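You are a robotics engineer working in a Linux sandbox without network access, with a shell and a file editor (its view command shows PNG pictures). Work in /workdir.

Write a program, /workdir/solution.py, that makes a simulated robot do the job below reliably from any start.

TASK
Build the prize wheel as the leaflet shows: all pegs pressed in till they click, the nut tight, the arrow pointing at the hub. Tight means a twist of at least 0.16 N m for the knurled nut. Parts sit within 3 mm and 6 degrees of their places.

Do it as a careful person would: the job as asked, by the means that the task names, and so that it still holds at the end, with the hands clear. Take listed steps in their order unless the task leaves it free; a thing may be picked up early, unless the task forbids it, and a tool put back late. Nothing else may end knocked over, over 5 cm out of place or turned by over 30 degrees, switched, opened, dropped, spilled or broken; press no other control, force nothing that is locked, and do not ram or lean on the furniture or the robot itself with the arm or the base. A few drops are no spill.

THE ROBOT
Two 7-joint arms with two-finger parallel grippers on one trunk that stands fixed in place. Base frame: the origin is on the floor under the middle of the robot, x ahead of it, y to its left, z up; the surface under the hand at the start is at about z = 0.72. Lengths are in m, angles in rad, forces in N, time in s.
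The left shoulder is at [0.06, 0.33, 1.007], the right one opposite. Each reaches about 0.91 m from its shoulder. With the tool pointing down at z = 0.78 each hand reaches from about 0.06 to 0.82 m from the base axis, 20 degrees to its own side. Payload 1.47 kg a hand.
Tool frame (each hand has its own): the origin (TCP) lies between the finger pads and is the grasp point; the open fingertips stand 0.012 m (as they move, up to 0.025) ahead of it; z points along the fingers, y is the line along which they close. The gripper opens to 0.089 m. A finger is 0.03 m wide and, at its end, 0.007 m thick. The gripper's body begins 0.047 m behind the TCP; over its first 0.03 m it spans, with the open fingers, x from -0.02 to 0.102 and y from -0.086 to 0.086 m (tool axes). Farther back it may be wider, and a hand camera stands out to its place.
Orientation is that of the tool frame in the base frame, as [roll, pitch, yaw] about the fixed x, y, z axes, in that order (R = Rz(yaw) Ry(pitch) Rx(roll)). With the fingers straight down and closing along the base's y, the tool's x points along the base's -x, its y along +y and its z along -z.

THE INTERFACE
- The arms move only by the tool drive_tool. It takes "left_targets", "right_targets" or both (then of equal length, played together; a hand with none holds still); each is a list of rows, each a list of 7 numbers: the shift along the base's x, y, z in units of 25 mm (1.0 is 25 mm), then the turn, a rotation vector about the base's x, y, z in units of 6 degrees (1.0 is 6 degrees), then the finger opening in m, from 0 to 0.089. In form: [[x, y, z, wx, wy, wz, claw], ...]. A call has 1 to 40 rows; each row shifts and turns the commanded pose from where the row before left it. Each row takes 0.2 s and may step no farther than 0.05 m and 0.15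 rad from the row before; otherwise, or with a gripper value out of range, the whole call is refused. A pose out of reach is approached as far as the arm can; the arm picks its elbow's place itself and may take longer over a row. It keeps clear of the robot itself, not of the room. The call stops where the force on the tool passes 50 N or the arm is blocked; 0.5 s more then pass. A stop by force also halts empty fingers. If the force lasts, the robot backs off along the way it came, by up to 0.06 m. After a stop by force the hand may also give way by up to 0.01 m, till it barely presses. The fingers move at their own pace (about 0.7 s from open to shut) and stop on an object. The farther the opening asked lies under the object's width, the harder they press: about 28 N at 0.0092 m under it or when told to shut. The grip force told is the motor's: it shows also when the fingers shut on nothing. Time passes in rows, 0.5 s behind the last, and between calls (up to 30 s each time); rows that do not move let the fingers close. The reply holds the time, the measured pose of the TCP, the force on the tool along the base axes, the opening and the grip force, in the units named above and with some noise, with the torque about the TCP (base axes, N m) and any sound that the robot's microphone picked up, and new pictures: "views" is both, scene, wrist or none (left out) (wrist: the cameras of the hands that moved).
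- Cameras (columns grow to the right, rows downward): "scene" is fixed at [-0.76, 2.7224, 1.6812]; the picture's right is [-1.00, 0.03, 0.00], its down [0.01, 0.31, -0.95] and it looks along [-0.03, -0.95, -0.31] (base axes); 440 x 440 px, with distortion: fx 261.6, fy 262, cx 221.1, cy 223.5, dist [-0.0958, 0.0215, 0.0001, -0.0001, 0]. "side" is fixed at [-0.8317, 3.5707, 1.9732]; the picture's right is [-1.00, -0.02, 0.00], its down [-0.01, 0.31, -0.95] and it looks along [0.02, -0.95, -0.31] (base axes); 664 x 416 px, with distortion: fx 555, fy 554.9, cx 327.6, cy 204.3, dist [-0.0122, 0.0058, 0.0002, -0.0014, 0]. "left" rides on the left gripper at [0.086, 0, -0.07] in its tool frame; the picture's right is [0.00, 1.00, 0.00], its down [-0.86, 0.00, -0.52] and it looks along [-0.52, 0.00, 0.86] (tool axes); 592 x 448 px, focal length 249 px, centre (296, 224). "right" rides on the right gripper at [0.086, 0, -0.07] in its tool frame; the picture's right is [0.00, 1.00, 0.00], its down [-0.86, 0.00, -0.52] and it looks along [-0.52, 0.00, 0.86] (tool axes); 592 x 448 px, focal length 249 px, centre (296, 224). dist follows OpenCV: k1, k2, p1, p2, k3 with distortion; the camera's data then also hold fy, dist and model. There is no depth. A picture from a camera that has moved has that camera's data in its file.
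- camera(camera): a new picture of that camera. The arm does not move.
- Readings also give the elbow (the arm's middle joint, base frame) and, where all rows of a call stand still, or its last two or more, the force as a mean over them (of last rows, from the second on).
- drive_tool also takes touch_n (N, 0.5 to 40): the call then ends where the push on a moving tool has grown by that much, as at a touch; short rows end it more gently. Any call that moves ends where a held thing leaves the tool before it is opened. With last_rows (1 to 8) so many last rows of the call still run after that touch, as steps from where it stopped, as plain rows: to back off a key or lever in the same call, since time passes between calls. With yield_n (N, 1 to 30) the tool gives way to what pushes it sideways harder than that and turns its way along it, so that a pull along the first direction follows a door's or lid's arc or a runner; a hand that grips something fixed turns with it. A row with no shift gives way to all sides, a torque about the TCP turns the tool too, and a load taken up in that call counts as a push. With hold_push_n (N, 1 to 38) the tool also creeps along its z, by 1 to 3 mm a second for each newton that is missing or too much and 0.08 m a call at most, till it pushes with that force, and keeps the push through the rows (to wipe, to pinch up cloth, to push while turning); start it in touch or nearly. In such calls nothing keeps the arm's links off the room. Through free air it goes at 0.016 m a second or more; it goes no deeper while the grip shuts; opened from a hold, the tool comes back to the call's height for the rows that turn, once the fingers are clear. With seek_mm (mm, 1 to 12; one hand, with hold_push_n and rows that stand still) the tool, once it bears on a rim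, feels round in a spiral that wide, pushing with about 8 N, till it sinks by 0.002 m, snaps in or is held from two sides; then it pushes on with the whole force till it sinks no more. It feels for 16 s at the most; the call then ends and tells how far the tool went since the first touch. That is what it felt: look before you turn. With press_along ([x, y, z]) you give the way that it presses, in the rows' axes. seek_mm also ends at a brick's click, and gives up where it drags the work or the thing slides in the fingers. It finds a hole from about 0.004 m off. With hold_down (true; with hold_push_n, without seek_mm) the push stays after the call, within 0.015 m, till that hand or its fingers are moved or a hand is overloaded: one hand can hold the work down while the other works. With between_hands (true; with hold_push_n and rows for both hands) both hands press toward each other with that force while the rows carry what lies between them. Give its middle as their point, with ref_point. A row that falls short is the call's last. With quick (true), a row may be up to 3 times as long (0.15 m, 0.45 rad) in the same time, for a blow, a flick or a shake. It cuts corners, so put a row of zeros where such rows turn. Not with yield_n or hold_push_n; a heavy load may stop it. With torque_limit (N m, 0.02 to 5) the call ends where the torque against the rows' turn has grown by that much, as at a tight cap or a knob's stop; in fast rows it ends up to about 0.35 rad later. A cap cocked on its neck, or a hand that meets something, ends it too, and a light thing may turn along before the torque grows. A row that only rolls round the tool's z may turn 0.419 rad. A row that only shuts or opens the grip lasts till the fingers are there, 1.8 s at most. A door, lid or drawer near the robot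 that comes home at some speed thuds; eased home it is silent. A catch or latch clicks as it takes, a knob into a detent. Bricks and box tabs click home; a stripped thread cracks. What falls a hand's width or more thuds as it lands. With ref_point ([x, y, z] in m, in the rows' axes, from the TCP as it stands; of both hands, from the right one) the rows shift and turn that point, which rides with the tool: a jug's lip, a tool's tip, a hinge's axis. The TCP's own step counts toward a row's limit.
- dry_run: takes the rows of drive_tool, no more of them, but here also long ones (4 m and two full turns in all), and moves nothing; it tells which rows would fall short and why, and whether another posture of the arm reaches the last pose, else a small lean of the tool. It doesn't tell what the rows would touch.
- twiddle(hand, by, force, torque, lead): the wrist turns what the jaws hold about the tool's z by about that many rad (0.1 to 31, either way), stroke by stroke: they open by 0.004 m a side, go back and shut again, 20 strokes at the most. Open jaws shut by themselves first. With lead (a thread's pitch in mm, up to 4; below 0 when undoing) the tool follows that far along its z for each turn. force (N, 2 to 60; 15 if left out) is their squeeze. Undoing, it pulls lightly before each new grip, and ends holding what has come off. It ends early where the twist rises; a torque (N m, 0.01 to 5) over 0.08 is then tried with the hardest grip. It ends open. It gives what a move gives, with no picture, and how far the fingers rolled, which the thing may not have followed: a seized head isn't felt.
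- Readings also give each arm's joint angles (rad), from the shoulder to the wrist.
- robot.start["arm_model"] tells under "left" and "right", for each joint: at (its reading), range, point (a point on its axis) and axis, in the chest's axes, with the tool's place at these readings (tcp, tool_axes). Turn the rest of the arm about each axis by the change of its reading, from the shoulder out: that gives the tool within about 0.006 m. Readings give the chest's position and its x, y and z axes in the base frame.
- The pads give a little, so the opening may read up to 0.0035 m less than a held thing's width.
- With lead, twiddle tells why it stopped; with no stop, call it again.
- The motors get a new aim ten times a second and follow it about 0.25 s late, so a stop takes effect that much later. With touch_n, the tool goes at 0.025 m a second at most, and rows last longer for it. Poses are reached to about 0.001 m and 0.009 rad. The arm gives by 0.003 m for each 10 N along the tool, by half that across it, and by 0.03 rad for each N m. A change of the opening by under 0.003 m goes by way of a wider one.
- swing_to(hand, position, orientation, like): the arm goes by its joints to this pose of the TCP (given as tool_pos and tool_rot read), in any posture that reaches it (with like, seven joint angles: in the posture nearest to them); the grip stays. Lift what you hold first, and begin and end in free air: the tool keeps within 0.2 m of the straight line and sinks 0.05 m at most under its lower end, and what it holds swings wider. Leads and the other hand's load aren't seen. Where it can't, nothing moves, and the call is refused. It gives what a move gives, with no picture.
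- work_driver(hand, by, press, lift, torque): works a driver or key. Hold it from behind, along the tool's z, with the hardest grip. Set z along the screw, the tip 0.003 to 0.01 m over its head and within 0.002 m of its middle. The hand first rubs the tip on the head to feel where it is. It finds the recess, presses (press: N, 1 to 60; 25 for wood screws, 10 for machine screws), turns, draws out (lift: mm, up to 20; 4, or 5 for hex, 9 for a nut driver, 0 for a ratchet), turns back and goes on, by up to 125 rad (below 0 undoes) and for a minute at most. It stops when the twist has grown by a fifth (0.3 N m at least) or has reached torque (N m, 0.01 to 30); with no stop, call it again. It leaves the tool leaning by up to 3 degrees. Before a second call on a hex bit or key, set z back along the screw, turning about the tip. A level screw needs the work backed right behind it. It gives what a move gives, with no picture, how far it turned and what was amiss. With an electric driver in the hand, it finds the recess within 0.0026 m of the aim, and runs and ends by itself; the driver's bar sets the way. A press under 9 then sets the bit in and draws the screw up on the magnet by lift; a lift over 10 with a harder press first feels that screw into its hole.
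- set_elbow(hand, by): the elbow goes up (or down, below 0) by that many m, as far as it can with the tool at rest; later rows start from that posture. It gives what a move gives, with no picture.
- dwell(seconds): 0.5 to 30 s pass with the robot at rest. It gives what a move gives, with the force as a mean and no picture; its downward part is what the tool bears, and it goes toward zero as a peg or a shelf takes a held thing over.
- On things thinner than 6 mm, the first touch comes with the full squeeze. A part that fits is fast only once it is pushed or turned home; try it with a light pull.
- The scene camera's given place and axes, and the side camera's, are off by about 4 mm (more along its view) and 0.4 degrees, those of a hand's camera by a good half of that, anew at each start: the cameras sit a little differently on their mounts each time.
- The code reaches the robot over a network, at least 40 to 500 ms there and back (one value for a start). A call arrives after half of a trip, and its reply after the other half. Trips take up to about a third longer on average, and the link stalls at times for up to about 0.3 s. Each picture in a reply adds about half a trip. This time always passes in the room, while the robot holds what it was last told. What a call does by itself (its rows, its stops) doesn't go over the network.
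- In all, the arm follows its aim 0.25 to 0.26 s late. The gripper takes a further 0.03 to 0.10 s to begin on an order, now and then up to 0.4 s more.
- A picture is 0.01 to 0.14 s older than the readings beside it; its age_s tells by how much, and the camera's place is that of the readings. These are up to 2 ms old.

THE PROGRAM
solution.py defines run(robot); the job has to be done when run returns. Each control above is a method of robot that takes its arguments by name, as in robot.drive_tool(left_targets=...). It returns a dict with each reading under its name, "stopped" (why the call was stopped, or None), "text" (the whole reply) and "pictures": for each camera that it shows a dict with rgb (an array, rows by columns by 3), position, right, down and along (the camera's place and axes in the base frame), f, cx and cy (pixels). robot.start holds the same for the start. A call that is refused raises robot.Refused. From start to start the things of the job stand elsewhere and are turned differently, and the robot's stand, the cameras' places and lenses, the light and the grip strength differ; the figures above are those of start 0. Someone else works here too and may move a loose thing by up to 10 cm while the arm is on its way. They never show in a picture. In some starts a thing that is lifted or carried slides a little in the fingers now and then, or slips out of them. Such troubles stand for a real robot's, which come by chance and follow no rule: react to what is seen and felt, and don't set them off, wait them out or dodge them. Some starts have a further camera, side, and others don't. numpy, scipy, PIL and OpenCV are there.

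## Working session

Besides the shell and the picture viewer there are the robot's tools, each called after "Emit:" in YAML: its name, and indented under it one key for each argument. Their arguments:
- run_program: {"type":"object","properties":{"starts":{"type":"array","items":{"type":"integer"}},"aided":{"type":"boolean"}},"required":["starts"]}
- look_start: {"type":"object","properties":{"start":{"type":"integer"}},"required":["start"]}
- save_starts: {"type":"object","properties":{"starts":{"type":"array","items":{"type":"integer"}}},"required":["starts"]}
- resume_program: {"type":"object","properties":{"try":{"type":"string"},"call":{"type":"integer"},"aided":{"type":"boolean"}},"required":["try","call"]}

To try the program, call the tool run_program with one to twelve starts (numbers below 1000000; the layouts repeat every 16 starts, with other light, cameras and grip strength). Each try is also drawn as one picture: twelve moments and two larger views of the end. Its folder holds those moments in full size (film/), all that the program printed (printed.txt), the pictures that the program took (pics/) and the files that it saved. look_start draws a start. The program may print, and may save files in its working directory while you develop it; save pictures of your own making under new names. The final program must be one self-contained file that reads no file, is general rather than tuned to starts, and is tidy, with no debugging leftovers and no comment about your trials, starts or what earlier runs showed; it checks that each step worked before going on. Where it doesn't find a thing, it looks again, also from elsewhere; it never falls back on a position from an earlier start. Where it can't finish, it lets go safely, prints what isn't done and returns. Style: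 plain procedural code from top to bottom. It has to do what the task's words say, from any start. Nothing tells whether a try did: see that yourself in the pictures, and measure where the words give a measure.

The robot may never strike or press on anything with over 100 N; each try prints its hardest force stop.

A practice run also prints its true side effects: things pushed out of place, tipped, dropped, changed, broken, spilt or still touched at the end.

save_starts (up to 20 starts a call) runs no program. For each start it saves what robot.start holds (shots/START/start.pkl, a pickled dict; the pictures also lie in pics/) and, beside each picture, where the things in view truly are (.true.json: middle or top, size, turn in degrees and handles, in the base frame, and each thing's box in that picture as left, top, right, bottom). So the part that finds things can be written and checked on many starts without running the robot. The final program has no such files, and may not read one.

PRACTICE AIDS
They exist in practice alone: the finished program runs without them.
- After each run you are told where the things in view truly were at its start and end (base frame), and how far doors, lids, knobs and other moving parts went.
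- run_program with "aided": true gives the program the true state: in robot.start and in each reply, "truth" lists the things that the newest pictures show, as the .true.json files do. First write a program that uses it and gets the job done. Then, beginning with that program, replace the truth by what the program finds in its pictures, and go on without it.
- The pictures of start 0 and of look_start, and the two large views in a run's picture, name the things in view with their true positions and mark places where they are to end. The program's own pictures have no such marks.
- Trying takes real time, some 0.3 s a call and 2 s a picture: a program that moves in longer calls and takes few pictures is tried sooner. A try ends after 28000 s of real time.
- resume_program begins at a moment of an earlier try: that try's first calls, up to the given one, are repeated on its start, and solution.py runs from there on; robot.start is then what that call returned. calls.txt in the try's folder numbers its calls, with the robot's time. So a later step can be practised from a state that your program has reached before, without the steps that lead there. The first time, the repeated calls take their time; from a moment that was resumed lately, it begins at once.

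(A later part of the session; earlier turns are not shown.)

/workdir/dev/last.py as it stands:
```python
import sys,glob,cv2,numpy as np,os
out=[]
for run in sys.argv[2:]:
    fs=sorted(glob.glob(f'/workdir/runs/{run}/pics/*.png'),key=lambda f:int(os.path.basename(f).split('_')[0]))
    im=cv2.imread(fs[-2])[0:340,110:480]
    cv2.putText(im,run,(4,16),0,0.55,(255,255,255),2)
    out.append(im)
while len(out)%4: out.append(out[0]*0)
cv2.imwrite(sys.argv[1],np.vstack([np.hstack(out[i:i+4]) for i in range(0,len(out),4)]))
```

Emit:
run_program:
  starts: [152,153,154,155,156,157,158,159]

```text
start 152: the program ran to its end; ended at 655 s after 536 calls; force stops 0; side effects: none; picture: runs/024_start152/film.png
truly, at the start (base frame, m): brass bush middle [0.754, 0.209, 0.738], turned 69.0 degrees; numbered wheel middle [0.596, 0.382, 0.748], turned 104.0 degrees; pointer post middle [0.49, -0.14, 0.769], turned -90.0 degrees; arrow pointer middle [0.747, -0.111, 0.739], turned -154.0 degrees; wheel peg middle [0.454, -0.037, 0.75], turned -95.0 degrees; wheel peg middle [0.491, -0.022, 0.75], turned 39.0 degrees; wheel peg middle [0.545, -0.022, 0.75], turned -141.0 degrees; wheel peg middle [0.673, -0.003, 0.75], turned -144.0 degrees; wheel peg middle [0.456, -0.12, 0.75], turned 177.0 degrees; wheel peg middle [0.513, -0.105, 0.75], turned -4.0 degrees; wheel peg middle [0.565, -0.072, 0.75], turned 31.0 degrees; wheel peg middle [0.689, -0.117, 0.75], turned 3.0 degrees; knurled nut middle [0.59, -0.135, 0.739], turned -55.0 degrees; prize wheel base middle [0.588, 0.14, 0.771], turned -90.0 degrees; brown job board middle [0.61, 0.14, 0.732], turned -90.0 degrees
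truly, at the end (base frame, m): numbered wheel middle [0.566, 0.14, 0.78], turned -89.0 degrees; pointer post middle [0.687, 0.14, 0.789], turned -90.0 degrees; arrow pointer middle [0.661, 0.14, 0.821], turned -90.0 degrees; wheel peg middle [0.513, 0.086, 0.784], turned -75.0 degrees; wheel peg middle [0.642, 0.141, 0.783], turned 34.0 degrees; wheel peg middle [0.566, 0.064, 0.783], turned -138.0 degrees; wheel peg middle [0.62, 0.087, 0.784], turned -149.0 degrees; wheel peg middle [0.512, 0.193, 0.784], turned -170.0 degrees; wheel peg middle [0.565, 0.216, 0.783], turned -9.0 degrees; wheel peg middle [0.619, 0.194, 0.784], turned 27.0 degrees; wheel peg middle [0.49, 0.139, 0.784], turned 24.0 degrees; knurled nut middle [0.565, 0.14, 0.805], turned -49.0 degrees; brown mailer front wall middle [0.555, 0.575, 0.521], turned to 0.0 degrees (shut 90.0, open 0.0)
truly, parts that move: brown mailer right front ear turns from 90 (shut) to 0 (open) degrees: -0 at the start, -0 to -0 on the way, -0 at the end; brown mailer front wall turns from 90 (shut) to 0 (open) degrees: 0 at the start, 0 to 0 on the way, 0 at the end
bush fitted
wheel fitted
nut fitted
peg fitted
peg fitted
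peg fitted
peg fitted
peg fitted
peg fitted
peg fitted
peg fitted
post fitted
arrow fitted
The prize wheel is built.

start 153: the program ran to its end; ended at 536 s after 416 calls; force stops 0; side effects: none; picture: runs/024_start153/film.png
truly, at the start (base frame, m): brass bush middle [0.712, 0.238, 0.738], turned 104.0 degrees; numbered wheel middle [0.539, 0.325, 0.748], turned 11.0 degrees; pointer post middle [0.49, -0.24, 0.769], turned -90.0 degrees; arrow pointer middle [0.717, -0.303, 0.739], turned 6.0 degrees; wheel peg middle [0.469, -0.095, 0.75], turned -94.0 degrees; wheel peg middle [0.503, -0.112, 0.75], turned 160.0 degrees; wheel peg middle [0.56, -0.108, 0.75], turned -143.0 degrees; wheel peg middle [0.625, -0.141, 0.75], turned 132.0 degrees; wheel peg middle [0.442, -0.164, 0.75], turned 77.0 degrees; wheel peg middle [0.544, -0.227, 0.75], turned -65.0 degrees; wheel peg middle [0.585, -0.17, 0.75], turned -90.0 degrees; wheel peg middle [0.632, -0.195, 0.75], turned -30.0 degrees; knurled nut middle [0.544, -0.271, 0.739], turned 82.0 degrees; prize wheel base middle [0.588, 0.04, 0.771], turned -90.0 degrees; brown job board middle [0.61, 0.04, 0.732], turned -90.0 degrees
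truly, at the end (base frame, m): numbered wheel middle [0.563, 0.041, 0.78], turned -90.0 degrees; pointer post middle [0.685, 0.041, 0.789], turned -90.0 degrees; arrow pointer middle [0.658, 0.042, 0.82], turned -90.0 degrees; wheel peg middle [0.509, 0.094, 0.783], turned -97.0 degrees; wheel peg middle [0.563, -0.035, 0.784], turned 155.0 degrees; wheel peg middle [0.616, -0.013, 0.784], turned -138.0 degrees; wheel peg middle [0.487, 0.04, 0.784], turned 127.0 degrees; wheel peg middle [0.616, 0.095, 0.784], turned 77.0 degrees; wheel peg middle [0.562, 0.116, 0.784], turned -65.0 degrees; wheel peg middle [0.509, -0.013, 0.784], turned -90.0 degrees; wheel peg middle [0.638, 0.041, 0.784], turned -29.0 degrees; knurled nut middle [0.562, 0.041, 0.805], turned 85.0 degrees; brown mailer left front ear middle [0.556, 0.596, 0.521], turned to -0.0 degrees (shut 90.0, open 0.0); brown mailer front wall middle [0.555, 0.475, 0.521], turned to 0.0 degrees (shut 90.0, open 0.0)
truly, parts that move: brown mailer front wall turns from 90 (shut) to 0 (open) degrees: 0 at the start, 0 to 0 on the way, 0 at the end; brown mailer left front ear turns from 90 (shut) to 0 (open) degrees: -0 at the start, -0 to -0 on the way, -0 at the end
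bush fitted
wheel fitted
nut fitted
peg fitted
peg fitted
peg fitted
peg fitted
peg fitted
peg fitted
peg fitted
peg fitted
post fitted
arrow fitted
The prize wheel is built.

start 154: the program ran to its end; ended at 562 s after 395 calls; force stops 0; side effects: none; picture: runs/024_start154/film.png
truly, at the start (base frame, m): brass bush middle [0.695, 0.223, 0.738], turned 78.0 degrees; numbered wheel middle [0.491, 0.24, 0.748], turned -141.0 degrees; pointer post middle [0.49, -0.29, 0.769], turned -90.0 degrees; arrow pointer middle [0.646, -0.417, 0.734], turned -15.0 degrees; wheel peg middle [0.471, -0.135, 0.75], turned -69.0 degrees; wheel peg middle [0.504, -0.171, 0.75], turned -177.0 degrees; wheel peg middle [0.567, -0.144, 0.75], turned 8.0 degrees; wheel peg middle [0.643, -0.141, 0.75], turned -36.0 degrees; wheel peg middle [0.433, -0.218, 0.738], turned 124.0 degrees; wheel peg middle [0.535, -0.243, 0.75], turned 106.0 degrees; wheel peg middle [0.582, -0.188, 0.75], turned 115.0 degrees; wheel peg middle [0.671, -0.214, 0.75], turned -54.0 degrees; knurled nut middle [0.57, -0.29, 0.739], turned -90.0 degrees; prize wheel base middle [0.587, -0.01, 0.771], turned -90.0 degrees; brown job board middle [0.61, -0.01, 0.732], turned -90.0 degrees
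truly, at the end (base frame, m): numbered wheel middle [0.564, -0.011, 0.78], turned -90.0 degrees; pointer post middle [0.687, -0.011, 0.789], turned 0.0 degrees; arrow pointer middle [0.66, -0.011, 0.82], turned -90.0 degrees; wheel peg middle [0.511, 0.043, 0.784], turned -77.0 degrees; wheel peg middle [0.564, -0.086, 0.784], turned 178.0 degrees; wheel peg middle [0.618, 0.043, 0.784], turned 6.0 degrees; wheel peg middle [0.489, -0.01, 0.784], turned -33.0 degrees; wheel peg middle [0.511, -0.064, 0.784], turned 131.0 degrees; wheel peg middle [0.565, 0.065, 0.783], turned 102.0 degrees; wheel peg middle [0.618, -0.064, 0.784], turned 119.0 degrees; wheel peg middle [0.64, -0.011, 0.784], turned -57.0 degrees; knurled nut middle [0.564, -0.011, 0.805], turned -87.0 degrees; brown mailer left front ear middle [0.556, 0.546, 0.521], turned to -0.0 degrees (shut 90.0, open 0.0)
truly, parts that move: brown mailer right front ear turns from 90 (shut) to 0 (open) degrees: -0 at the start, -0 to -0 on the way, -0 at the end; brown mailer left front ear turns from 90 (shut) to 0 (open) degrees: -0 at the start, -0 to -0 on the way, -0 at the end
bush fitted
wheel fitted
nut fitted
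peg fitted
peg fitted
peg fitted
peg fitted
peg fitted
peg fitted
peg fitted
peg fitted
post fitted
arrow fitted
The prize wheel is built.

start 155: the program ran to its end; ended at 799 s after 584 calls; force stops 0; side effects: none; picture: runs/024_start155/film.png
truly, at the start (base frame, m): brass bush middle [0.471, 0.062, 0.726], turned -145.0 degrees; numbered wheel middle [0.569, 0.339, 0.748], turned 93.0 degrees; pointer post middle [0.54, -0.19, 0.769], turned -90.0 degrees; arrow pointer middle [0.741, -0.079, 0.739], turned -26.0 degrees; wheel peg middle [0.525, -0.065, 0.75], turned -90.0 degrees; wheel peg middle [0.595, -0.05, 0.75], turned 127.0 degrees; wheel peg middle [0.635, -0.065, 0.75], turned -90.0 degrees; wheel peg middle [0.69, -0.065, 0.75], turned -90.0 degrees; wheel peg middle [0.542, -0.139, 0.75], turned 58.0 degrees; wheel peg middle [0.581, -0.148, 0.75], turned 89.0 degrees; wheel peg middle [0.67, -0.162, 0.75], turned 19.0 degrees; wheel peg middle [0.69, -0.12, 0.75], turned -90.0 degrees; knurled nut middle [0.62, -0.19, 0.739], turned -90.0 degrees; prize wheel base middle [0.638, 0.09, 0.771], turned -90.0 degrees; brown job board middle [0.66, 0.09, 0.732], turned -90.0 degrees
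truly, at the end (base frame, m): numbered wheel middle [0.615, 0.09, 0.78], turned -90.0 degrees; pointer post middle [0.736, 0.09, 0.789], turned -90.0 degrees; arrow pointer middle [0.71, 0.09, 0.821], turned -89.0 degrees; wheel peg middle [0.668, 0.143, 0.784], turned -94.0 degrees; wheel peg middle [0.561, 0.143, 0.783], turned 125.0 degrees; wheel peg middle [0.691, 0.09, 0.784], turned -56.0 degrees; wheel peg middle [0.615, 0.014, 0.784], turned -89.0 degrees; wheel peg middle [0.615, 0.165, 0.784], turned 58.0 degrees; wheel peg middle [0.539, 0.09, 0.784], turned 98.0 degrees; wheel peg middle [0.668, 0.036, 0.784], turned 23.0 degrees; wheel peg middle [0.561, 0.036, 0.784], turned -89.0 degrees; knurled nut middle [0.615, 0.09, 0.805], turned -87.0 degrees; brown mailer front wall middle [0.605, 0.525, 0.521], turned to 0.0 degrees (shut 90.0, open 0.0)
truly, parts that move: brown mailer right outer wall turns from 90 (shut) to 0 (open) degrees: -0 at the start, -0 to -0 on the way, -0 at the end; brown mailer right inner wall turns from 90 (shut) to 0 (open) degrees: 0 at the start, 0 to 0 on the way, 0 at the end; brown mailer front wall turns from 90 (shut) to 0 (open) degrees: 0 at the start, 0 to 0 on the way, 0 at the end; brown mailer back wall turns from 90 (shut) to 0 (open) degrees: -0 at the start, -0 to -0 on the way, -0 at the end
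bush fitted
wheel fitted
nut fitted
peg fitted
peg fitted
peg fitted
peg fitted
peg fitted
Setback: the peg won't go home
peg fitted
peg fitted
peg fitted
post fitted
arrow fitted
The prize wheel is built.

start 156: the program ran to its end; ended at 677 s after 447 calls; force stops 0; side effects: none; picture: runs/024_start156/film.png
truly, at the start (base frame, m): brass bush middle [0.748, 0.359, 0.738], turned 85.0 degrees; numbered wheel middle [0.508, 0.422, 0.748], turned 103.0 degrees; pointer post middle [0.49, -0.14, 0.769], turned -90.0 degrees; arrow pointer middle [0.707, -0.248, 0.739], turned 2.0 degrees; wheel peg middle [0.445, -0.035, 0.75], turned 153.0 degrees; wheel peg middle [0.53, -0.015, 0.75], turned -90.0 degrees; wheel peg middle [0.596, -0.041, 0.75], turned -145.0 degrees; wheel peg middle [0.617, -0.005, 0.75], turned 46.0 degrees; wheel peg middle [0.475, -0.07, 0.75], turned -90.0 degrees; wheel peg middle [0.53, -0.07, 0.75], turned -90.0 degrees; wheel peg middle [0.585, -0.07, 0.75], turned -90.0 degrees; wheel peg middle [0.64, -0.07, 0.75], turned -90.0 degrees; knurled nut middle [0.57, -0.14, 0.739], turned -90.0 degrees; prize wheel base middle [0.588, 0.14, 0.771], turned -90.0 degrees; brown job board middle [0.61, 0.14, 0.732], turned -90.0 degrees; prize wheel leaflet middle [0.925, 0.204, 0.853], turned -98.0 degrees
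truly, at the end (base frame, m): brass bush middle [0.564, 0.14, 0.758], turned 113.0 degrees; numbered wheel middle [0.564, 0.14, 0.78], turned -89.0 degrees; pointer post middle [0.685, 0.14, 0.789], turned -90.0 degrees; arrow pointer middle [0.658, 0.14, 0.821], turned -90.0 degrees; wheel peg middle [0.509, 0.193, 0.785], turned 160.0 degrees; wheel peg middle [0.618, 0.087, 0.784], turned -90.0 degrees; wheel peg middle [0.563, 0.216, 0.784], turned -145.0 degrees; wheel peg middle [0.511, 0.086, 0.784], turned 44.0 degrees; wheel peg middle [0.639, 0.141, 0.784], turned -83.0 degrees; wheel peg middle [0.564, 0.064, 0.784], turned -91.0 degrees; wheel peg middle [0.488, 0.14, 0.784], turned -86.0 degrees; wheel peg middle [0.617, 0.194, 0.784], turned -86.0 degrees; knurled nut middle [0.563, 0.14, 0.805], turned -85.0 degrees; brown mailer front wall middle [0.555, 0.575, 0.521], turned to 0.0 degrees (shut 90.0, open 0.0)
truly, parts that move: brown mailer front wall turns from 90 (shut) to 0 (open) degrees: 0 at the start, 0 to 0 on the way, 0 at the end
bush fitted
wheel fitted
nut fitted
Setback: the fingers are empty
peg fitted
peg fitted
peg fitted
peg fitted
peg fitted
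peg fitted
peg fitted
peg fitted
post fitted
arrow fitted
The prize wheel is built.

start 157: the program ran to its end; ended at 601 s after 469 calls; force stops 0; side effects: none; picture: runs/024_start157/film.png
truly, at the start (base frame, m): brass bush middle [0.69, 0.299, 0.738], turned -5.0 degrees; numbered wheel middle [0.529, 0.288, 0.748], turned -81.0 degrees; pointer post middle [0.49, -0.24, 0.769], turned -90.0 degrees; arrow pointer middle [0.659, -0.334, 0.739], turned 53.0 degrees; wheel peg middle [0.463, -0.088, 0.75], turned -157.0 degrees; wheel peg middle [0.562, -0.088, 0.75], turned 70.0 degrees; wheel peg middle [0.585, -0.139, 0.75], turned -3.0 degrees; wheel peg middle [0.706, -0.093, 0.75], turned 98.0 degrees; wheel peg middle [0.475, -0.17, 0.75], turned -90.0 degrees; wheel peg middle [0.525, -0.194, 0.75], turned 54.0 degrees; wheel peg middle [0.621, -0.183, 0.75], turned -85.0 degrees; wheel peg middle [0.714, -0.186, 0.75], turned 153.0 degrees; knurled nut middle [0.622, -0.262, 0.739], turned -118.0 degrees; prize wheel base middle [0.587, 0.04, 0.771], turned -90.0 degrees; brown job board middle [0.61, 0.04, 0.732], turned -90.0 degrees
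truly, at the end (base frame, m): numbered wheel middle [0.565, 0.039, 0.78], turned -91.0 degrees; pointer post middle [0.687, 0.04, 0.789], turned -90.0 degrees; arrow pointer middle [0.66, 0.04, 0.82], turned -90.0 degrees; wheel peg middle [0.489, 0.04, 0.784], turned -154.0 degrees; wheel peg middle [0.564, -0.036, 0.784], turned 68.0 degrees; wheel peg middle [0.511, -0.014, 0.784], turned 11.0 degrees; wheel peg middle [0.566, 0.115, 0.784], turned 126.0 degrees; wheel peg middle [0.619, 0.092, 0.784], turned -89.0 degrees; wheel peg middle [0.618, -0.015, 0.784], turned 65.0 degrees; wheel peg middle [0.512, 0.094, 0.784], turned -87.0 degrees; wheel peg middle [0.641, 0.039, 0.784], turned 163.0 degrees; knurled nut middle [0.565, 0.04, 0.805], turned -106.0 degrees; brown mailer left front ear middle [0.556, 0.596, 0.521], turned to -0.0 degrees (shut 90.0, open 0.0); brown mailer front wall middle [0.555, 0.475, 0.521], turned to 0.0 degrees (shut 90.0, open 0.0)
truly, parts that move: brown mailer front wall turns from 90 (shut) to 0 (open) degrees: 0 at the start, 0 to 0 on the way, 0 at the end; brown mailer left front ear turns from 90 (shut) to 0 (open) degrees: -0 at the start, -0 to -0 on the way, -0 at the end
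bush fitted
wheel fitted
nut fitted
peg fitted
peg fitted
peg fitted
peg fitted
peg fitted
peg fitted
peg fitted
peg fitted
post fitted
arrow fitted
The prize wheel is built.

start 158: the program ran to its end; ended at 661 s after 483 calls; force stops 0; side effects: none; picture: runs/024_start158/film.png
truly, at the start (base frame, m): brass bush middle [0.687, 0.228, 0.738], turned 83.0 degrees; numbered wheel middle [0.528, 0.285, 0.748], turned -35.0 degrees; pointer post middle [0.49, -0.24, 0.769], turned -90.0 degrees; arrow pointer middle [0.758, -0.304, 0.739], turned 112.0 degrees; wheel peg middle [0.422, -0.068, 0.738], turned -79.0 degrees; wheel peg middle [0.564, -0.117, 0.75], turned -116.0 degrees; wheel peg middle [0.598, -0.126, 0.75], turned 118.0 degrees; wheel peg middle [0.64, -0.115, 0.75], turned -90.0 degrees; wheel peg middle [0.451, -0.159, 0.75], turned 178.0 degrees; wheel peg middle [0.493, -0.208, 0.75], turned -172.0 degrees; wheel peg middle [0.612, -0.21, 0.75], turned 59.0 degrees; wheel peg middle [0.696, -0.163, 0.75], turned -69.0 degrees; knurled nut middle [0.57, -0.24, 0.739], turned -90.0 degrees; prize wheel base middle [0.587, 0.04, 0.771], turned -90.0 degrees; brown job board middle [0.61, 0.04, 0.732], turned -90.0 degrees
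truly, at the end (base frame, m): numbered wheel middle [0.565, 0.04, 0.78], turned -90.0 degrees; pointer post middle [0.687, 0.04, 0.789], turned -90.0 degrees; arrow pointer middle [0.66, 0.04, 0.821], turned -90.0 degrees; wheel peg middle [0.619, 0.094, 0.784], turned -58.0 degrees; wheel peg middle [0.511, 0.093, 0.784], turned -100.0 degrees; wheel peg middle [0.565, -0.036, 0.784], turned 135.0 degrees; wheel peg middle [0.512, -0.014, 0.784], turned -76.0 degrees; wheel peg middle [0.49, 0.04, 0.784], turned -163.0 degrees; wheel peg middle [0.565, 0.116, 0.784], turned -127.0 degrees; wheel peg middle [0.619, -0.014, 0.784], turned 80.0 degrees; wheel peg middle [0.641, 0.04, 0.784], turned -47.0 degrees; knurled nut middle [0.565, 0.04, 0.805], turned -86.0 degrees; brown mailer front wall middle [0.555, 0.475, 0.521], turned to 0.0 degrees (shut 90.0, open 0.0)
truly, parts that move: brown mailer right outer wall turns from 90 (shut) to 0 (open) degrees: -0 at the start, -0 to -0 on the way, -0 at the end; brown mailer right inner wall turns from 90 (shut) to 0 (open) degrees: 0 at the start, 0 to 0 on the way, 0 at the end; brown mailer front wall turns from 90 (shut) to 0 (open) degrees: 0 at the start, 0 to 0 on the way, 0 at the end; brown mailer back wall turns from 90 (shut) to 0 (open) degrees: -0 at the start, -0 to -0 on the way, -0 at the end; brown mailer lid turns from 90 (shut) to 0 (open) degrees: -0 at the start, -0 to -0 on the way, -0 at the end
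bush fitted
wheel fitted
nut fitted
peg fitted
peg fitted
peg fitted
peg fitted
peg fitted
peg fitted
peg fitted
peg fitted
post fitted
arrow fitted
The prize wheel is built.

start 159: the program ran to its end; ended at 775 s after 491 calls; force stops 0; side effects: none; picture: runs/024_start159/film.png
truly, at the start (base frame, m): brass bush middle [0.683, 0.238, 0.738], turned 129.0 degrees; numbered wheel middle [0.543, 0.307, 0.748], turned -97.0 degrees; pointer post middle [0.49, -0.24, 0.769], turned -90.0 degrees; arrow pointer middle [0.59, -0.335, 0.739], turned 42.0 degrees; wheel peg middle [0.512, -0.113, 0.75], turned 144.0 degrees; wheel peg middle [0.557, -0.128, 0.75], turned -173.0 degrees; wheel peg middle [0.601, -0.098, 0.75], turned 5.0 degrees; wheel peg middle [0.693, -0.114, 0.75], turned 75.0 degrees; wheel peg middle [0.473, -0.196, 0.75], turned -17.0 degrees; wheel peg middle [0.53, -0.17, 0.75], turned -90.0 degrees; wheel peg middle [0.601, -0.184, 0.75], turned 1.0 degrees; wheel peg middle [0.671, -0.202, 0.75], turned 158.0 degrees; knurled nut middle [0.618, -0.222, 0.739], turned 6.0 degrees; prize wheel base middle [0.588, 0.04, 0.771], turned -90.0 degrees; brown job board middle [0.61, 0.04, 0.732], turned -90.0 degrees
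truly, at the end (base frame, m): brass bush middle [0.564, 0.039, 0.758], turned 130.0 degrees; numbered wheel middle [0.564, 0.039, 0.78], turned -91.0 degrees; pointer post middle [0.686, 0.039, 0.789], turned -90.0 degrees; arrow pointer middle [0.659, 0.039, 0.821], turned -90.0 degrees; wheel peg middle [0.565, 0.115, 0.784], turned 145.0 degrees; wheel peg middle [0.511, 0.093, 0.784], turned -164.0 degrees; wheel peg middle [0.564, -0.037, 0.784], turned 6.0 degrees; wheel peg middle [0.489, 0.04, 0.784], turned 84.0 degrees; wheel peg middle [0.619, 0.092, 0.784], turned -11.0 degrees; wheel peg middle [0.51, -0.014, 0.784], turned -85.0 degrees; wheel peg middle [0.618, -0.015, 0.783], turned -5.0 degrees; wheel peg middle [0.64, 0.038, 0.784], turned 154.0 degrees; knurled nut middle [0.564, 0.039, 0.805], turned 7.0 degrees
truly, parts that move: brown mailer left outer wall turns from 90 (shut) to 0 (open) degrees: -0 at the start, -0 to -0 on the way, -0 at the end
bush fitted
Setback: the fingers are empty
wheel fitted
nut fitted
peg fitted
peg fitted
peg fitted
peg fitted
peg fitted
peg fitted
peg fitted
peg fitted
post fitted
arrow fitted
The prize wheel is built.
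```

Emit:
run_program:
  starts: [160,161,162,163,164,165,166,167]

```text
start 160: the program ran to its end; ended at 1524 s after 681 calls; force stops 0; side effects: spinner peg on the floor; picture: runs/025_start160/film.png
truly, at the start (base frame, m): brass bush middle [0.717, 0.23, 0.738], turned -161.0 degrees; numbered wheel middle [0.514, 0.363, 0.748], turned -132.0 degrees; pointer post middle [0.49, -0.19, 0.769], turned -90.0 degrees; arrow pointer middle [0.672, -0.307, 0.736], turned -117.0 degrees; wheel peg middle [0.416, -0.011, 0.738], turned -13.0 degrees; wheel peg middle [0.53, -0.065, 0.75], turned -90.0 degrees; wheel peg middle [0.605, -0.062, 0.75], turned -141.0 degrees; wheel peg middle [0.665, -0.069, 0.75], turned 2.0 degrees; wheel peg middle [0.412, -0.144, 0.738], turned 75.0 degrees; wheel peg middle [0.547, -0.086, 0.739], turned -58.0 degrees; wheel peg middle [0.565, -0.152, 0.75], turned -157.0 degrees; wheel peg middle [0.677, -0.098, 0.75], turned 105.0 degrees; knurled nut middle [0.623, -0.181, 0.739], turned -8.0 degrees; prize wheel base middle [0.588, 0.09, 0.771], turned -90.0 degrees; brown job board middle [0.61, 0.09, 0.732], turned -90.0 degrees
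truly, at the end (base frame, m): numbered wheel middle [0.565, 0.09, 0.78], turned -91.0 degrees; pointer post middle [0.49, -0.19, 0.769], turned -90.0 degrees; arrow pointer middle [0.672, -0.307, 0.736], turned -117.0 degrees; wheel peg middle [0.566, 0.165, 0.784], turned -12.0 degrees; wheel peg middle [0.641, 0.089, 0.784], turned -83.0 degrees; wheel peg middle [0.618, 0.035, 0.784], turned -142.0 degrees; wheel peg middle [0.49, 0.09, 0.784], turned 4.0 degrees; wheel peg middle [0.62, 0.143, 0.784], turned 81.0 degrees; wheel peg middle [0.251, -0.007, 0.007], turned -79.0 degrees; wheel peg middle [0.564, 0.014, 0.784], turned -165.0 degrees; wheel peg middle [0.512, 0.144, 0.784], turned 105.0 degrees; knurled nut middle [0.565, 0.09, 0.805], turned -4.0 degrees; brown mailer front wall middle [0.555, 0.525, 0.521], turned to 0.0 degrees (shut 90.0, open 0.0)
truly, parts that move: brown mailer front wall turns from 90 (shut) to 0 (open) degrees: 0 at the start, 0 to 0 on the way, 0 at the end; brown mailer back wall turns from 90 (shut) to 0 (open) degrees: -0 at the start, -0 to -0 on the way, -0 at the end; brown mailer left outer wall turns from 90 (shut) to 0 (open) degrees: -0 at the start, -0 to -0 on the way, -0 at the end
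bush fitted
wheel fitted
nut fitted
peg fitted
peg fitted
peg fitted
peg fitted
peg fitted
peg fitted
peg fitted
Setback: the fingers are empty
Setback: the peg isn't where it was
Setback: no way to grasp the peg
Setback: no peg is to be seen
Setback: no peg is to be seen
Setback: no way to grasp the peg
Not fitted: 1 post, 1 arrow, 1 peg

start 161: the program ran to its end; ended at 639 s after 416 calls; force stops 0; side effects: none; picture: runs/025_start161/film.png
truly, at the start (base frame, m): brass bush middle [0.756, 0.228, 0.738], turned 21.0 degrees; numbered wheel middle [0.55, 0.275, 0.748], turned -90.0 degrees; pointer post middle [0.49, -0.24, 0.769], turned -90.0 degrees; arrow pointer middle [0.671, -0.226, 0.739], turned 124.0 degrees; wheel peg middle [0.442, -0.09, 0.75], turned -76.0 degrees; wheel peg middle [0.53, -0.115, 0.75], turned -90.0 degrees; wheel peg middle [0.603, -0.094, 0.75], turned 70.0 degrees; wheel peg middle [0.685, -0.106, 0.75], turned 39.0 degrees; wheel peg middle [0.479, -0.144, 0.75], turned -90.0 degrees; wheel peg middle [0.581, -0.197, 0.75], turned 75.0 degrees; wheel peg middle [0.606, -0.159, 0.75], turned 144.0 degrees; wheel peg middle [0.64, -0.17, 0.75], turned -90.0 degrees; knurled nut middle [0.534, -0.255, 0.739], turned -147.0 degrees; prize wheel base middle [0.588, 0.04, 0.771], turned -90.0 degrees; brown job board middle [0.61, 0.04, 0.732], turned -90.0 degrees
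truly, at the end (base frame, m): numbered wheel middle [0.565, 0.04, 0.78], turned -90.0 degrees; pointer post middle [0.687, 0.04, 0.789], turned -90.0 degrees; arrow pointer middle [0.66, 0.04, 0.821], turned -90.0 degrees; wheel peg middle [0.618, 0.093, 0.784], turned -77.0 degrees; wheel peg middle [0.511, 0.093, 0.784], turned -85.0 degrees; wheel peg middle [0.618, -0.014, 0.784], turned 68.0 degrees; wheel peg middle [0.641, 0.04, 0.783], turned 38.0 degrees; wheel peg middle [0.565, 0.116, 0.784], turned -87.0 degrees; wheel peg middle [0.565, -0.036, 0.783], turned 74.0 degrees; wheel peg middle [0.489, 0.039, 0.784], turned 140.0 degrees; wheel peg middle [0.511, -0.014, 0.784], turned -92.0 degrees; knurled nut middle [0.565, 0.04, 0.805], turned -144.0 degrees; brown mailer front wall middle [0.555, 0.475, 0.521], turned to 0.0 degrees (shut 90.0, open 0.0)
truly, parts that move: brown mailer front wall turns from 90 (shut) to 0 (open) degrees: 0 at the start, 0 to 0 on the way, 0 at the end
bush fitted
wheel fitted
nut fitted
peg fitted
peg fitted
peg fitted
peg fitted
peg fitted
peg fitted
peg fitted
peg fitted
post fitted
arrow fitted
The prize wheel is built.

start 162: the program ran to its end; ended at 643 s after 472 calls; force stops 0; side effects: none; picture: runs/025_start162/film.png
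truly, at the start (base frame, m): brass bush middle [0.683, 0.373, 0.738], turned -33.0 degrees; numbered wheel middle [0.513, 0.349, 0.748], turned -77.0 degrees; pointer post middle [0.49, -0.19, 0.769], turned -90.0 degrees; arrow pointer middle [0.666, -0.284, 0.743], turned -166.0 degrees; wheel peg middle [0.473, -0.05, 0.75], turned 134.0 degrees; wheel peg middle [0.547, -0.089, 0.75], turned -64.0 degrees; wheel peg middle [0.585, -0.065, 0.75], turned -90.0 degrees; wheel peg middle [0.629, -0.084, 0.75], turned 47.0 degrees; wheel peg middle [0.463, -0.133, 0.75], turned 6.0 degrees; wheel peg middle [0.508, -0.126, 0.75], turned -85.0 degrees; wheel peg middle [0.585, -0.12, 0.75], turned -90.0 degrees; wheel peg middle [0.693, -0.136, 0.75], turned 81.0 degrees; knurled nut middle [0.555, -0.173, 0.739], turned 155.0 degrees; prize wheel base middle [0.588, 0.09, 0.771], turned -90.0 degrees; brown job board middle [0.61, 0.09, 0.732], turned -90.0 degrees
truly, at the end (base frame, m): numbered wheel middle [0.565, 0.09, 0.78], turned -89.0 degrees; pointer post middle [0.687, 0.09, 0.789], turned -90.0 degrees; arrow pointer middle [0.66, 0.09, 0.821], turned -90.0 degrees; wheel peg middle [0.564, 0.165, 0.784], turned 133.0 degrees; wheel peg middle [0.566, 0.014, 0.784], turned -62.0 degrees; wheel peg middle [0.512, 0.035, 0.784], turned -93.0 degrees; wheel peg middle [0.489, 0.088, 0.784], turned 81.0 degrees; wheel peg middle [0.618, 0.144, 0.784], turned 5.0 degrees; wheel peg middle [0.641, 0.091, 0.784], turned -61.0 degrees; wheel peg middle [0.62, 0.037, 0.784], turned -86.0 degrees; wheel peg middle [0.511, 0.142, 0.784], turned 87.0 degrees; knurled nut middle [0.565, 0.09, 0.805], turned 159.0 degrees; brown mailer front wall middle [0.555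, 0.525, 0.521], turned to 0.0 degrees (shut 90.0, open 0.0); brown mailer left front ear middle [0.556, 0.646, 0.521], turned to -0.0 degrees (shut 90.0, open 0.0)
truly, parts that move: brown mailer right front ear turns from 90 (shut) to 0 (open) degrees: -0 at the start, -0 to -0 on the way, -0 at the end; brown mailer front wall turns from 90 (shut) to 0 (open) degrees: 0 at the start, 0 to 0 on the way, 0 at the end; brown mailer left front ear turns from 90 (shut) to 0 (open) degrees: -0 at the start, -0 to -0 on the way, -0 at the end; brown mailer left outer wall turns from 90 (shut) to 0 (open) degrees: -0 at the start, -0 to -0 on the way, -0 at the end; brown mailer left back ear turns from 90 (shut) to 0 (open) degrees: 0 at the start, 0 to 0 on the way, 0 at the end
bush fitted
wheel fitted
nut fitted
peg fitted
peg fitted
peg fitted
peg fitted
peg fitted
peg fitted
peg fitted
peg fitted
Setback: the fingers are empty
Setback: the post isn't where it was
post fitted
arrow fitted
The prize wheel is built.

start 163: the program ran to its end; ended at 643 s after 429 calls; force stops 0; side effects: none; picture: runs/025_start163/film.png
truly, at the start (base frame, m): brass bush middle [0.675, 0.286, 0.738], turned 89.0 degrees; numbered wheel middle [0.525, 0.275, 0.748], turned 170.0 degrees; pointer post middle [0.49, -0.24, 0.769], turned -90.0 degrees; arrow pointer middle [0.719, -0.115, 0.739], turned -16.0 degrees; wheel peg middle [0.416, -0.082, 0.738], turned 36.0 degrees; wheel peg middle [0.517, -0.084, 0.75], turned 106.0 degrees; wheel peg middle [0.572, -0.085, 0.75], turned 154.0 degrees; wheel peg middle [0.623, -0.098, 0.75], turned -179.0 degrees; wheel peg middle [0.43, -0.17, 0.738], turned -111.0 degrees; wheel peg middle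 [0.53, -0.17, 0.75], turned -90.0 degrees; wheel peg middle [0.555, -0.143, 0.75], turned 9.0 degrees; wheel peg middle [0.67, -0.135, 0.75], turned 65.0 degrees; knurled nut middle [0.53, -0.243, 0.739], turned -166.0 degrees; prize wheel base middle [0.588, 0.04, 0.771], turned -90.0 degrees; brown job board middle [0.61, 0.04, 0.732], turned -90.0 degrees
truly, at the end (base frame, m): numbered wheel middle [0.565, 0.04, 0.78], turned -89.0 degrees; pointer post middle [0.687, 0.04, 0.789], turned -90.0 degrees; arrow pointer middle [0.661, 0.04, 0.82], turned -90.0 degrees; wheel peg middle [0.641, 0.041, 0.784], turned 110.0 degrees; wheel peg middle [0.564, 0.115, 0.784], turned 103.0 degrees; wheel peg middle [0.512, -0.014, 0.784], turned 153.0 degrees; wheel peg middle [0.619, -0.013, 0.784], turned 177.0 degrees; wheel peg middle [0.618, 0.094, 0.784], turned -112.0 degrees; wheel peg middle [0.489, 0.039, 0.784], turned -96.0 degrees; wheel peg middle [0.566, -0.036, 0.784], turned -3.0 degrees; wheel peg middle [0.511, 0.093, 0.784], turned 62.0 degrees; knurled nut middle [0.565, 0.04, 0.805], turned -159.0 degrees; brown mailer front wall middle [0.555, 0.475, 0.521], turned to 0.0 degrees (shut 90.0, open 0.0)
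truly, parts that move: brown mailer front wall turns from 90 (shut) to 0 (open) degrees: 0 at the start, 0 to 0 on the way, 0 at the end
bush fitted
wheel fitted
nut fitted
peg fitted
peg fitted
peg fitted
peg fitted
peg fitted
peg fitted
peg fitted
peg fitted
post fitted
arrow fitted
The prize wheel is built.

start 164: the program ran to its end; ended at 799 s after 543 calls; force stops 0; side effects: none; picture: runs/025_start164/film.png
truly, at the start (base frame, m): brass bush middle [0.653, 0.283, 0.738], turned 140.0 degrees; numbered wheel middle [0.492, 0.409, 0.748], turned 33.0 degrees; pointer post middle [0.49, -0.14, 0.769], turned -90.0 degrees; arrow pointer middle [0.7, -0.216, 0.739], turned -22.0 degrees; wheel peg middle [0.427, -0.019, 0.738], turned 95.0 degrees; wheel peg middle [0.54, -0.028, 0.75], turned -123.0 degrees; wheel peg middle [0.61, 0.005, 0.75], turned 88.0 degrees; wheel peg middle [0.699, 0.004, 0.75], turned 159.0 degrees; wheel peg middle [0.428, -0.065, 0.732], turned -20.0 degrees; wheel peg middle [0.509, -0.047, 0.75], turned -73.0 degrees; wheel peg middle [0.566, -0.099, 0.75], turned -146.0 degrees; wheel peg middle [0.65, -0.109, 0.75], turned -149.0 degrees; knurled nut middle [0.586, -0.174, 0.739], turned -47.0 degrees; prize wheel base middle [0.588, 0.14, 0.771], turned -90.0 degrees; brown job board middle [0.61, 0.14, 0.732], turned -90.0 degrees; prize wheel leaflet middle [0.909, 0.175, 0.853], turned -93.0 degrees
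truly, at the end (base frame, m): numbered wheel middle [0.565, 0.14, 0.78], turned -89.0 degrees; pointer post middle [0.687, 0.14, 0.789], turned 0.0 degrees; arrow pointer middle [0.66, 0.14, 0.82], turned -90.0 degrees; wheel peg middle [0.641, 0.141, 0.784], turned 100.0 degrees; wheel peg middle [0.564, 0.216, 0.784], turned -124.0 degrees; wheel peg middle [0.566, 0.064, 0.784], turned 84.0 degrees; wheel peg middle [0.512, 0.086, 0.784], turned 176.0 degrees; wheel peg middle [0.511, 0.193, 0.784], turned 5.0 degrees; wheel peg middle [0.489, 0.139, 0.784], turned -72.0 degrees; wheel peg middle [0.618, 0.194, 0.784], turned -143.0 degrees; wheel peg middle [0.619, 0.087, 0.784], turned -156.0 degrees; knurled nut middle [0.564, 0.14, 0.805], turned -46.0 degrees; mouth organ middle [0.56, -0.43, 0.541], turned -84.0 degrees; brown mailer front wall middle [0.555, 0.575, 0.521], turned to 0.0 degrees (shut 90.0, open 0.0); brown mailer right front ear middle [0.556, 0.453, 0.521], turned to -0.0 degrees (shut 90.0, open 0.0)
truly, parts that move: brown mailer right front ear turns from 90 (shut) to 0 (open) degrees: -0 at the start, -0 to -0 on the way, -0 at the end; brown mailer right inner wall turns from 90 (shut) to 0 (open) degrees: 0 at the start, 0 to 0 on the way, 0 at the end; brown mailer right outer wall turns from 90 (shut) to 0 (open) degrees: -0 at the start, -0 to -0 on the way, -0 at the end; brown mailer front wall turns from 90 (shut) to 0 (open) degrees: 0 at the start, 0 to 0 on the way, 0 at the end
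bush fitted
wheel fitted
nut fitted
peg fitted
peg fitted
peg fitted
peg fitted
peg fitted
peg fitted
peg fitted
peg fitted
Setback: the fingers are empty
post fitted
Setback: the fingers are empty
arrow fitted
The prize wheel is built.

start 165: the program ran to its end; ended at 795 s after 549 calls; force stops 0; side effects: none; picture: runs/025_start165/film.png
truly, at the start (base frame, m): brass bush middle [0.694, 0.275, 0.738], turned 93.0 degrees; numbered wheel middle [0.498, 0.404, 0.748], turned -167.0 degrees; pointer post middle [0.49, -0.14, 0.769], turned -90.0 degrees; arrow pointer middle [0.656, -0.215, 0.739], turned 33.0 degrees; wheel peg middle [0.415, 0.038, 0.738], turned -165.0 degrees; wheel peg middle [0.548, -0.028, 0.75], turned 87.0 degrees; wheel peg middle [0.585, -0.015, 0.75], turned -90.0 degrees; wheel peg middle [0.688, -0.038, 0.75], turned 38.0 degrees; wheel peg middle [0.421, -0.081, 0.726], turned -88.0 degrees; wheel peg middle [0.549, -0.09, 0.75], turned -126.0 degrees; wheel peg middle [0.598, -0.082, 0.75], turned -68.0 degrees; wheel peg middle [0.628, -0.1, 0.75], turned -75.0 degrees; knurled nut middle [0.57, -0.14, 0.739], turned -90.0 degrees; prize wheel base middle [0.588, 0.14, 0.771], turned -90.0 degrees; brown job board middle [0.61, 0.14, 0.732], turned -90.0 degrees
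truly, at the end (base frame, m): brass bush middle [0.565, 0.14, 0.758], turned 84.0 degrees; numbered wheel middle [0.564, 0.141, 0.78], turned -89.0 degrees; pointer post middle [0.686, 0.14, 0.789], turned -90.0 degrees; arrow pointer middle [0.66, 0.14, 0.82], turned -91.0 degrees; wheel peg middle [0.512, 0.086, 0.784], turned -164.0 degrees; wheel peg middle [0.619, 0.088, 0.784], turned 83.0 degrees; wheel peg middle [0.563, 0.217, 0.784], turned -93.0 degrees; wheel peg middle [0.489, 0.139, 0.784], turned 42.0 degrees; wheel peg middle [0.51, 0.193, 0.783], turned -161.0 degrees; wheel peg middle [0.64, 0.142, 0.784], turned -128.0 degrees; wheel peg middle [0.617, 0.195, 0.784], turned -71.0 degrees; wheel peg middle [0.566, 0.065, 0.784], turned -69.0 degrees; knurled nut middle [0.564, 0.141, 0.805], turned -85.0 degrees; brown mailer front wall middle [0.555, 0.575, 0.521], turned to 0.0 degrees (shut 90.0, open 0.0)
truly, parts that move: brown mailer front wall turns from 90 (shut) to 0 (open) degrees: 0 at the start, 0 to 0 on the way, 0 at the end
Setback: the bush isn't where it was
bush fitted
wheel fitted
nut fitted
peg fitted
peg fitted
peg fitted
peg fitted
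peg fitted
peg fitted
peg fitted
peg fitted
post fitted
Setback: the fingers are empty
Setback: the fingers are empty
arrow fitted
The prize wheel is built.

start 166: the program ran to its end; ended at 641 s after 524 calls; force stops 0; side effects: none; picture: runs/025_start166/film.png
truly, at the start (base frame, m): brass bush middle [0.676, 0.088, 0.738], turned 35.0 degrees; numbered wheel middle [0.55, 0.175, 0.748], turned -90.0 degrees; pointer post middle [0.49, -0.34, 0.769], turned -90.0 degrees; arrow pointer middle [0.61, -0.392, 0.739], turned -164.0 degrees; wheel peg middle [0.418, -0.229, 0.738], turned 114.0 degrees; wheel peg middle [0.555, -0.191, 0.75], turned -134.0 degrees; wheel peg middle [0.586, -0.185, 0.75], turned -5.0 degrees; wheel peg middle [0.669, -0.228, 0.75], turned 26.0 degrees; wheel peg middle [0.515, -0.285, 0.75], turned -123.0 degrees; wheel peg middle [0.542, -0.257, 0.75], turned 89.0 degrees; wheel peg middle [0.603, -0.29, 0.75], turned -2.0 degrees; wheel peg middle [0.658, -0.266, 0.75], turned 11.0 degrees; knurled nut middle [0.546, -0.337, 0.739], turned -48.0 degrees; prize wheel base middle [0.587, -0.06, 0.771], turned -90.0 degrees; brown job board middle [0.61, -0.06, 0.732], turned -90.0 degrees
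truly, at the end (base frame, m): numbered wheel middle [0.566, -0.06, 0.78], turned -90.0 degrees; pointer post middle [0.688, -0.06, 0.789], turned -90.0 degrees; arrow pointer middle [0.661, -0.059, 0.821], turned -90.0 degrees; wheel peg middle [0.512, -0.113, 0.784], turned 132.0 degrees; wheel peg middle [0.49, -0.06, 0.784], turned -122.0 degrees; wheel peg middle [0.512, -0.006, 0.784], turned 35.0 degrees; wheel peg middle [0.566, -0.136, 0.784], turned 28.0 degrees; wheel peg middle [0.619, -0.114, 0.783], turned -131.0 degrees; wheel peg middle [0.642, -0.06, 0.784], turned -5.0 degrees; knurled nut middle [0.566, -0.06, 0.805], turned -48.0 degrees; mouth organ middle [0.56, -0.63, 0.541], turned -84.0 degrees; brown mailer left front ear middle [0.556, 0.496, 0.521], turned to -0.0 degrees (shut 90.0, open 0.0)
truly, parts that move: brown mailer right front ear turns from 90 (shut) to 0 (open) degrees: -0 at the start, -0 to -0 on the way, -0 at the end; brown mailer left front ear turns from 90 (shut) to 0 (open) degrees: -0 at the start, -0 to -0 on the way, -0 at the end
bush fitted
wheel fitted
nut fitted
peg fitted
peg fitted
peg fitted
peg fitted
peg fitted
peg fitted
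peg fitted
peg fitted
post fitted
Setback: the arrow isn't where it was
Setback: the fingers are empty
arrow fitted
The prize wheel is built.

start 167: the program ran to its end; ended at 614 s after 441 calls; force stops 0; side effects: none; picture: runs/025_start167/film.png
truly, at the start (base frame, m): brass bush middle [0.432, -0.054, 0.733], turned 155.0 degrees; numbered wheel middle [0.519, 0.255, 0.748], turned -179.0 degrees; pointer post middle [0.49, -0.29, 0.769], turned -90.0 degrees; arrow pointer middle [0.618, -0.379, 0.739], turned 94.0 degrees; wheel peg middle [0.461, -0.197, 0.75], turned 103.0 degrees; wheel peg middle [0.53, -0.165, 0.75], turned -90.0 degrees; wheel peg middle [0.622, -0.131, 0.75], turned -5.0 degrees; wheel peg middle [0.654, -0.136, 0.75], turned 50.0 degrees; wheel peg middle [0.444, -0.255, 0.75], turned -176.0 degrees; wheel peg middle [0.5, -0.226, 0.75], turned 84.0 degrees; wheel peg middle [0.585, -0.22, 0.75], turned -90.0 degrees; wheel peg middle [0.667, -0.217, 0.75], turned -134.0 degrees; knurled nut middle [0.594, -0.279, 0.739], turned -33.0 degrees; prize wheel base middle [0.587, -0.01, 0.771], turned -90.0 degrees; brown job board middle [0.61, -0.01, 0.732], turned -90.0 degrees
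truly, at the end (base frame, m): numbered wheel middle [0.565, -0.01, 0.78], turned -91.0 degrees; pointer post middle [0.687, -0.011, 0.789], turned -90.0 degrees; arrow pointer middle [0.66, -0.01, 0.821], turned -91.0 degrees; wheel peg middle [0.566, 0.065, 0.784], turned 103.0 degrees; wheel peg middle [0.511, -0.063, 0.783], turned 1.0 degrees; wheel peg middle [0.618, -0.065, 0.784], turned 52.0 degrees; wheel peg middle [0.489, -0.009, 0.784], turned -171.0 degrees; wheel peg middle [0.564, -0.086, 0.784], turned -88.0 degrees; wheel peg middle [0.619, 0.043, 0.784], turned -128.0 degrees; knurled nut middle [0.565, -0.01, 0.805], turned -29.0 degrees; brown mailer left front ear middle [0.556, 0.546, 0.521], turned to -0.0 degrees (shut 90.0, open 0.0)
truly, parts that move: brown mailer front wall turns from 90 (shut) to 0 (open) degrees: 0 at the start, 0 to 0 on the way, 0 at the end; brown mailer left front ear turns from 90 (shut) to 0 (open) degrees: -0 at the start, -0 to -0 on the way, -0 at the end
bush fitted
Setback: the wheel isn't where it was
wheel fitted
nut fitted
peg fitted
peg fitted
peg fitted
peg fitted
peg fitted
peg fitted
peg fitted
peg fitted
post fitted
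arrow fitted
The prize wheel is built.
```

```bash
cd /workdir && md5sum solution.py && grep -n camera runs/025_start160/calls.txt | awk '{printf "%s@%s ", $1,$2}' | sed 's/[0-9]*:\([0-9]*\)@/\1@/g' | fold -w 200; echo; ls runs/025_start160/pics | grep png | sort -n | sed -n '36,80p' | tr '\n' ' '; dev/py last.py /tmp/last.png 024_start152 024_start153 024_start154 024_start155 024_start156 024_start157 024_start158 024_start159 025_start161 025_start162 025_start163 025_start164 025_start165 025_start166 025_start167
```

```text
ccbe4d66b87dfaf3785fbbe1745cbd02  solution.py
6@12.6 8@15.2 10@17.8 12@21.1 15@27.1 17@29.8 19@32.5 21@35.0 23@66.6 25@69.2 27@71.8 29@74.4 31@102.7 37@110.6 50@127.5 52@131.3 57@139.2 69@154.2 72@160.8 77@168.1 131@266.0 133@269.4 139@278.1 145@
283.4 166@301.3 188@324.4 190@327.4 195@335.4 203@342.3 210@348.1 228@370.4 233@380.3 250@397.8 255@405.9 272@423.3 278@432.2 302@458.4 308@468.0 325@485.1 330@493.4 337@499.6 356@524.1 366@541.6 368@
544.1 370@546.6 372@549.1 374@562.1 381@575.9 383@578.4 385@581.0 387@583.5 390@598.0 392@600.5 394@603.0 396@605.5 398@623.1 400@625.6 402@628.2 404@630.8 406@656.5 408@659.2 410@661.8 412@664.4 414@
690.1 416@692.6 418@696.1 420@698.6 422@724.2 424@726.7 426@729.3 428@731.8 431@755.0 433@757.5 435@760.0 437@762.5 439@778.7 441@781.2 443@783.8 445@786.4 448@809.5 450@812.2 452@814.8 454@817.4 456@
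819.9 458@830.9 460@833.4 462@836.0 464@838.6 466@863.2 468@865.8 470@868.3 472@870.9 474@880.5 476@883.0 478@885.5 480@888.1 482@900.7 484@903.3 486@906.1 488@908.9 490@927.8 492@930.4 494@933.0 496@
935.6 498@957.4 500@960.0 502@962.5 504@965.1 506@991.0 508@993.5 510@996.1 512@998.6 515@1027.2 517@1029.7 519@1032.3 521@1034.8 523@1042.3 525@1044.8 527@1047.3 531@1053.6 533@1060.4 535@1063.0 537@
1065.6 539@1068.2 541@1090.9 543@1093.5 545@1096.0 547@1098.6 550@1117.4 552@1119.9 554@1123.2 556@1125.8 558@1134.8 562@1141.0 564@1143.5 566@1146.0 568@1157.2 570@1159.8 572@1162.3 574@1164.9 576@11
83.5 578@1186.0 580@1188.6 582@1191.1 584@1211.1 586@1213.8 588@1216.4 590@1218.9 592@1243.8 594@1246.4 596@1248.9 598@1251.5 601@1280.0 603@1282.6 605@1285.1 607@1287.7 609@1295.6 611@1298.1 613@1300
.6 615@1303.2 617@1309.1 619@1311.6 621@1314.2 623@1316.7 625@1337.5 627@1340.0 629@1342.5 631@1345.1 634@1366.8 636@1369.3 638@1371.8 640@1374.3 642@1383.0 644@1385.5 646@1388.0 648@1390.5 650@1402.6
 652@1405.1 654@1408.4 656@1411.0 658@1429.3 660@1431.9 662@1434.4 664@1437.0 666@1456.9 668@1459.5 670@1462.0 672@1464.6 674@1490.6 676@1493.1 678@1495.6 680@1498.2 
263_left.png 281_left.png 286_left.png 304_left.png 311_left.png 336_right.png 342_right.png 360_right.png 365_right.png 372_right.png 392_left.png 403_left.png 405_left.png 407_left.png 409_left.png 411_left.png 419_left.png 421_left.png 423_left.png 425_left.png 428_right.png 430_right.png 432_right.png 435_right.png 437_right.png 439_right.png 441_right.png 443_right.png 446_right.png 448_right.png 450_right.png 452_right.png 454_right.png 457_right.png 459_right.png 461_right.png 463_right.png 465_right.png 468_right.png 470_right.png 473_left.png 475_left.png 477_left.png 479_left.png 482_left.png 
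```

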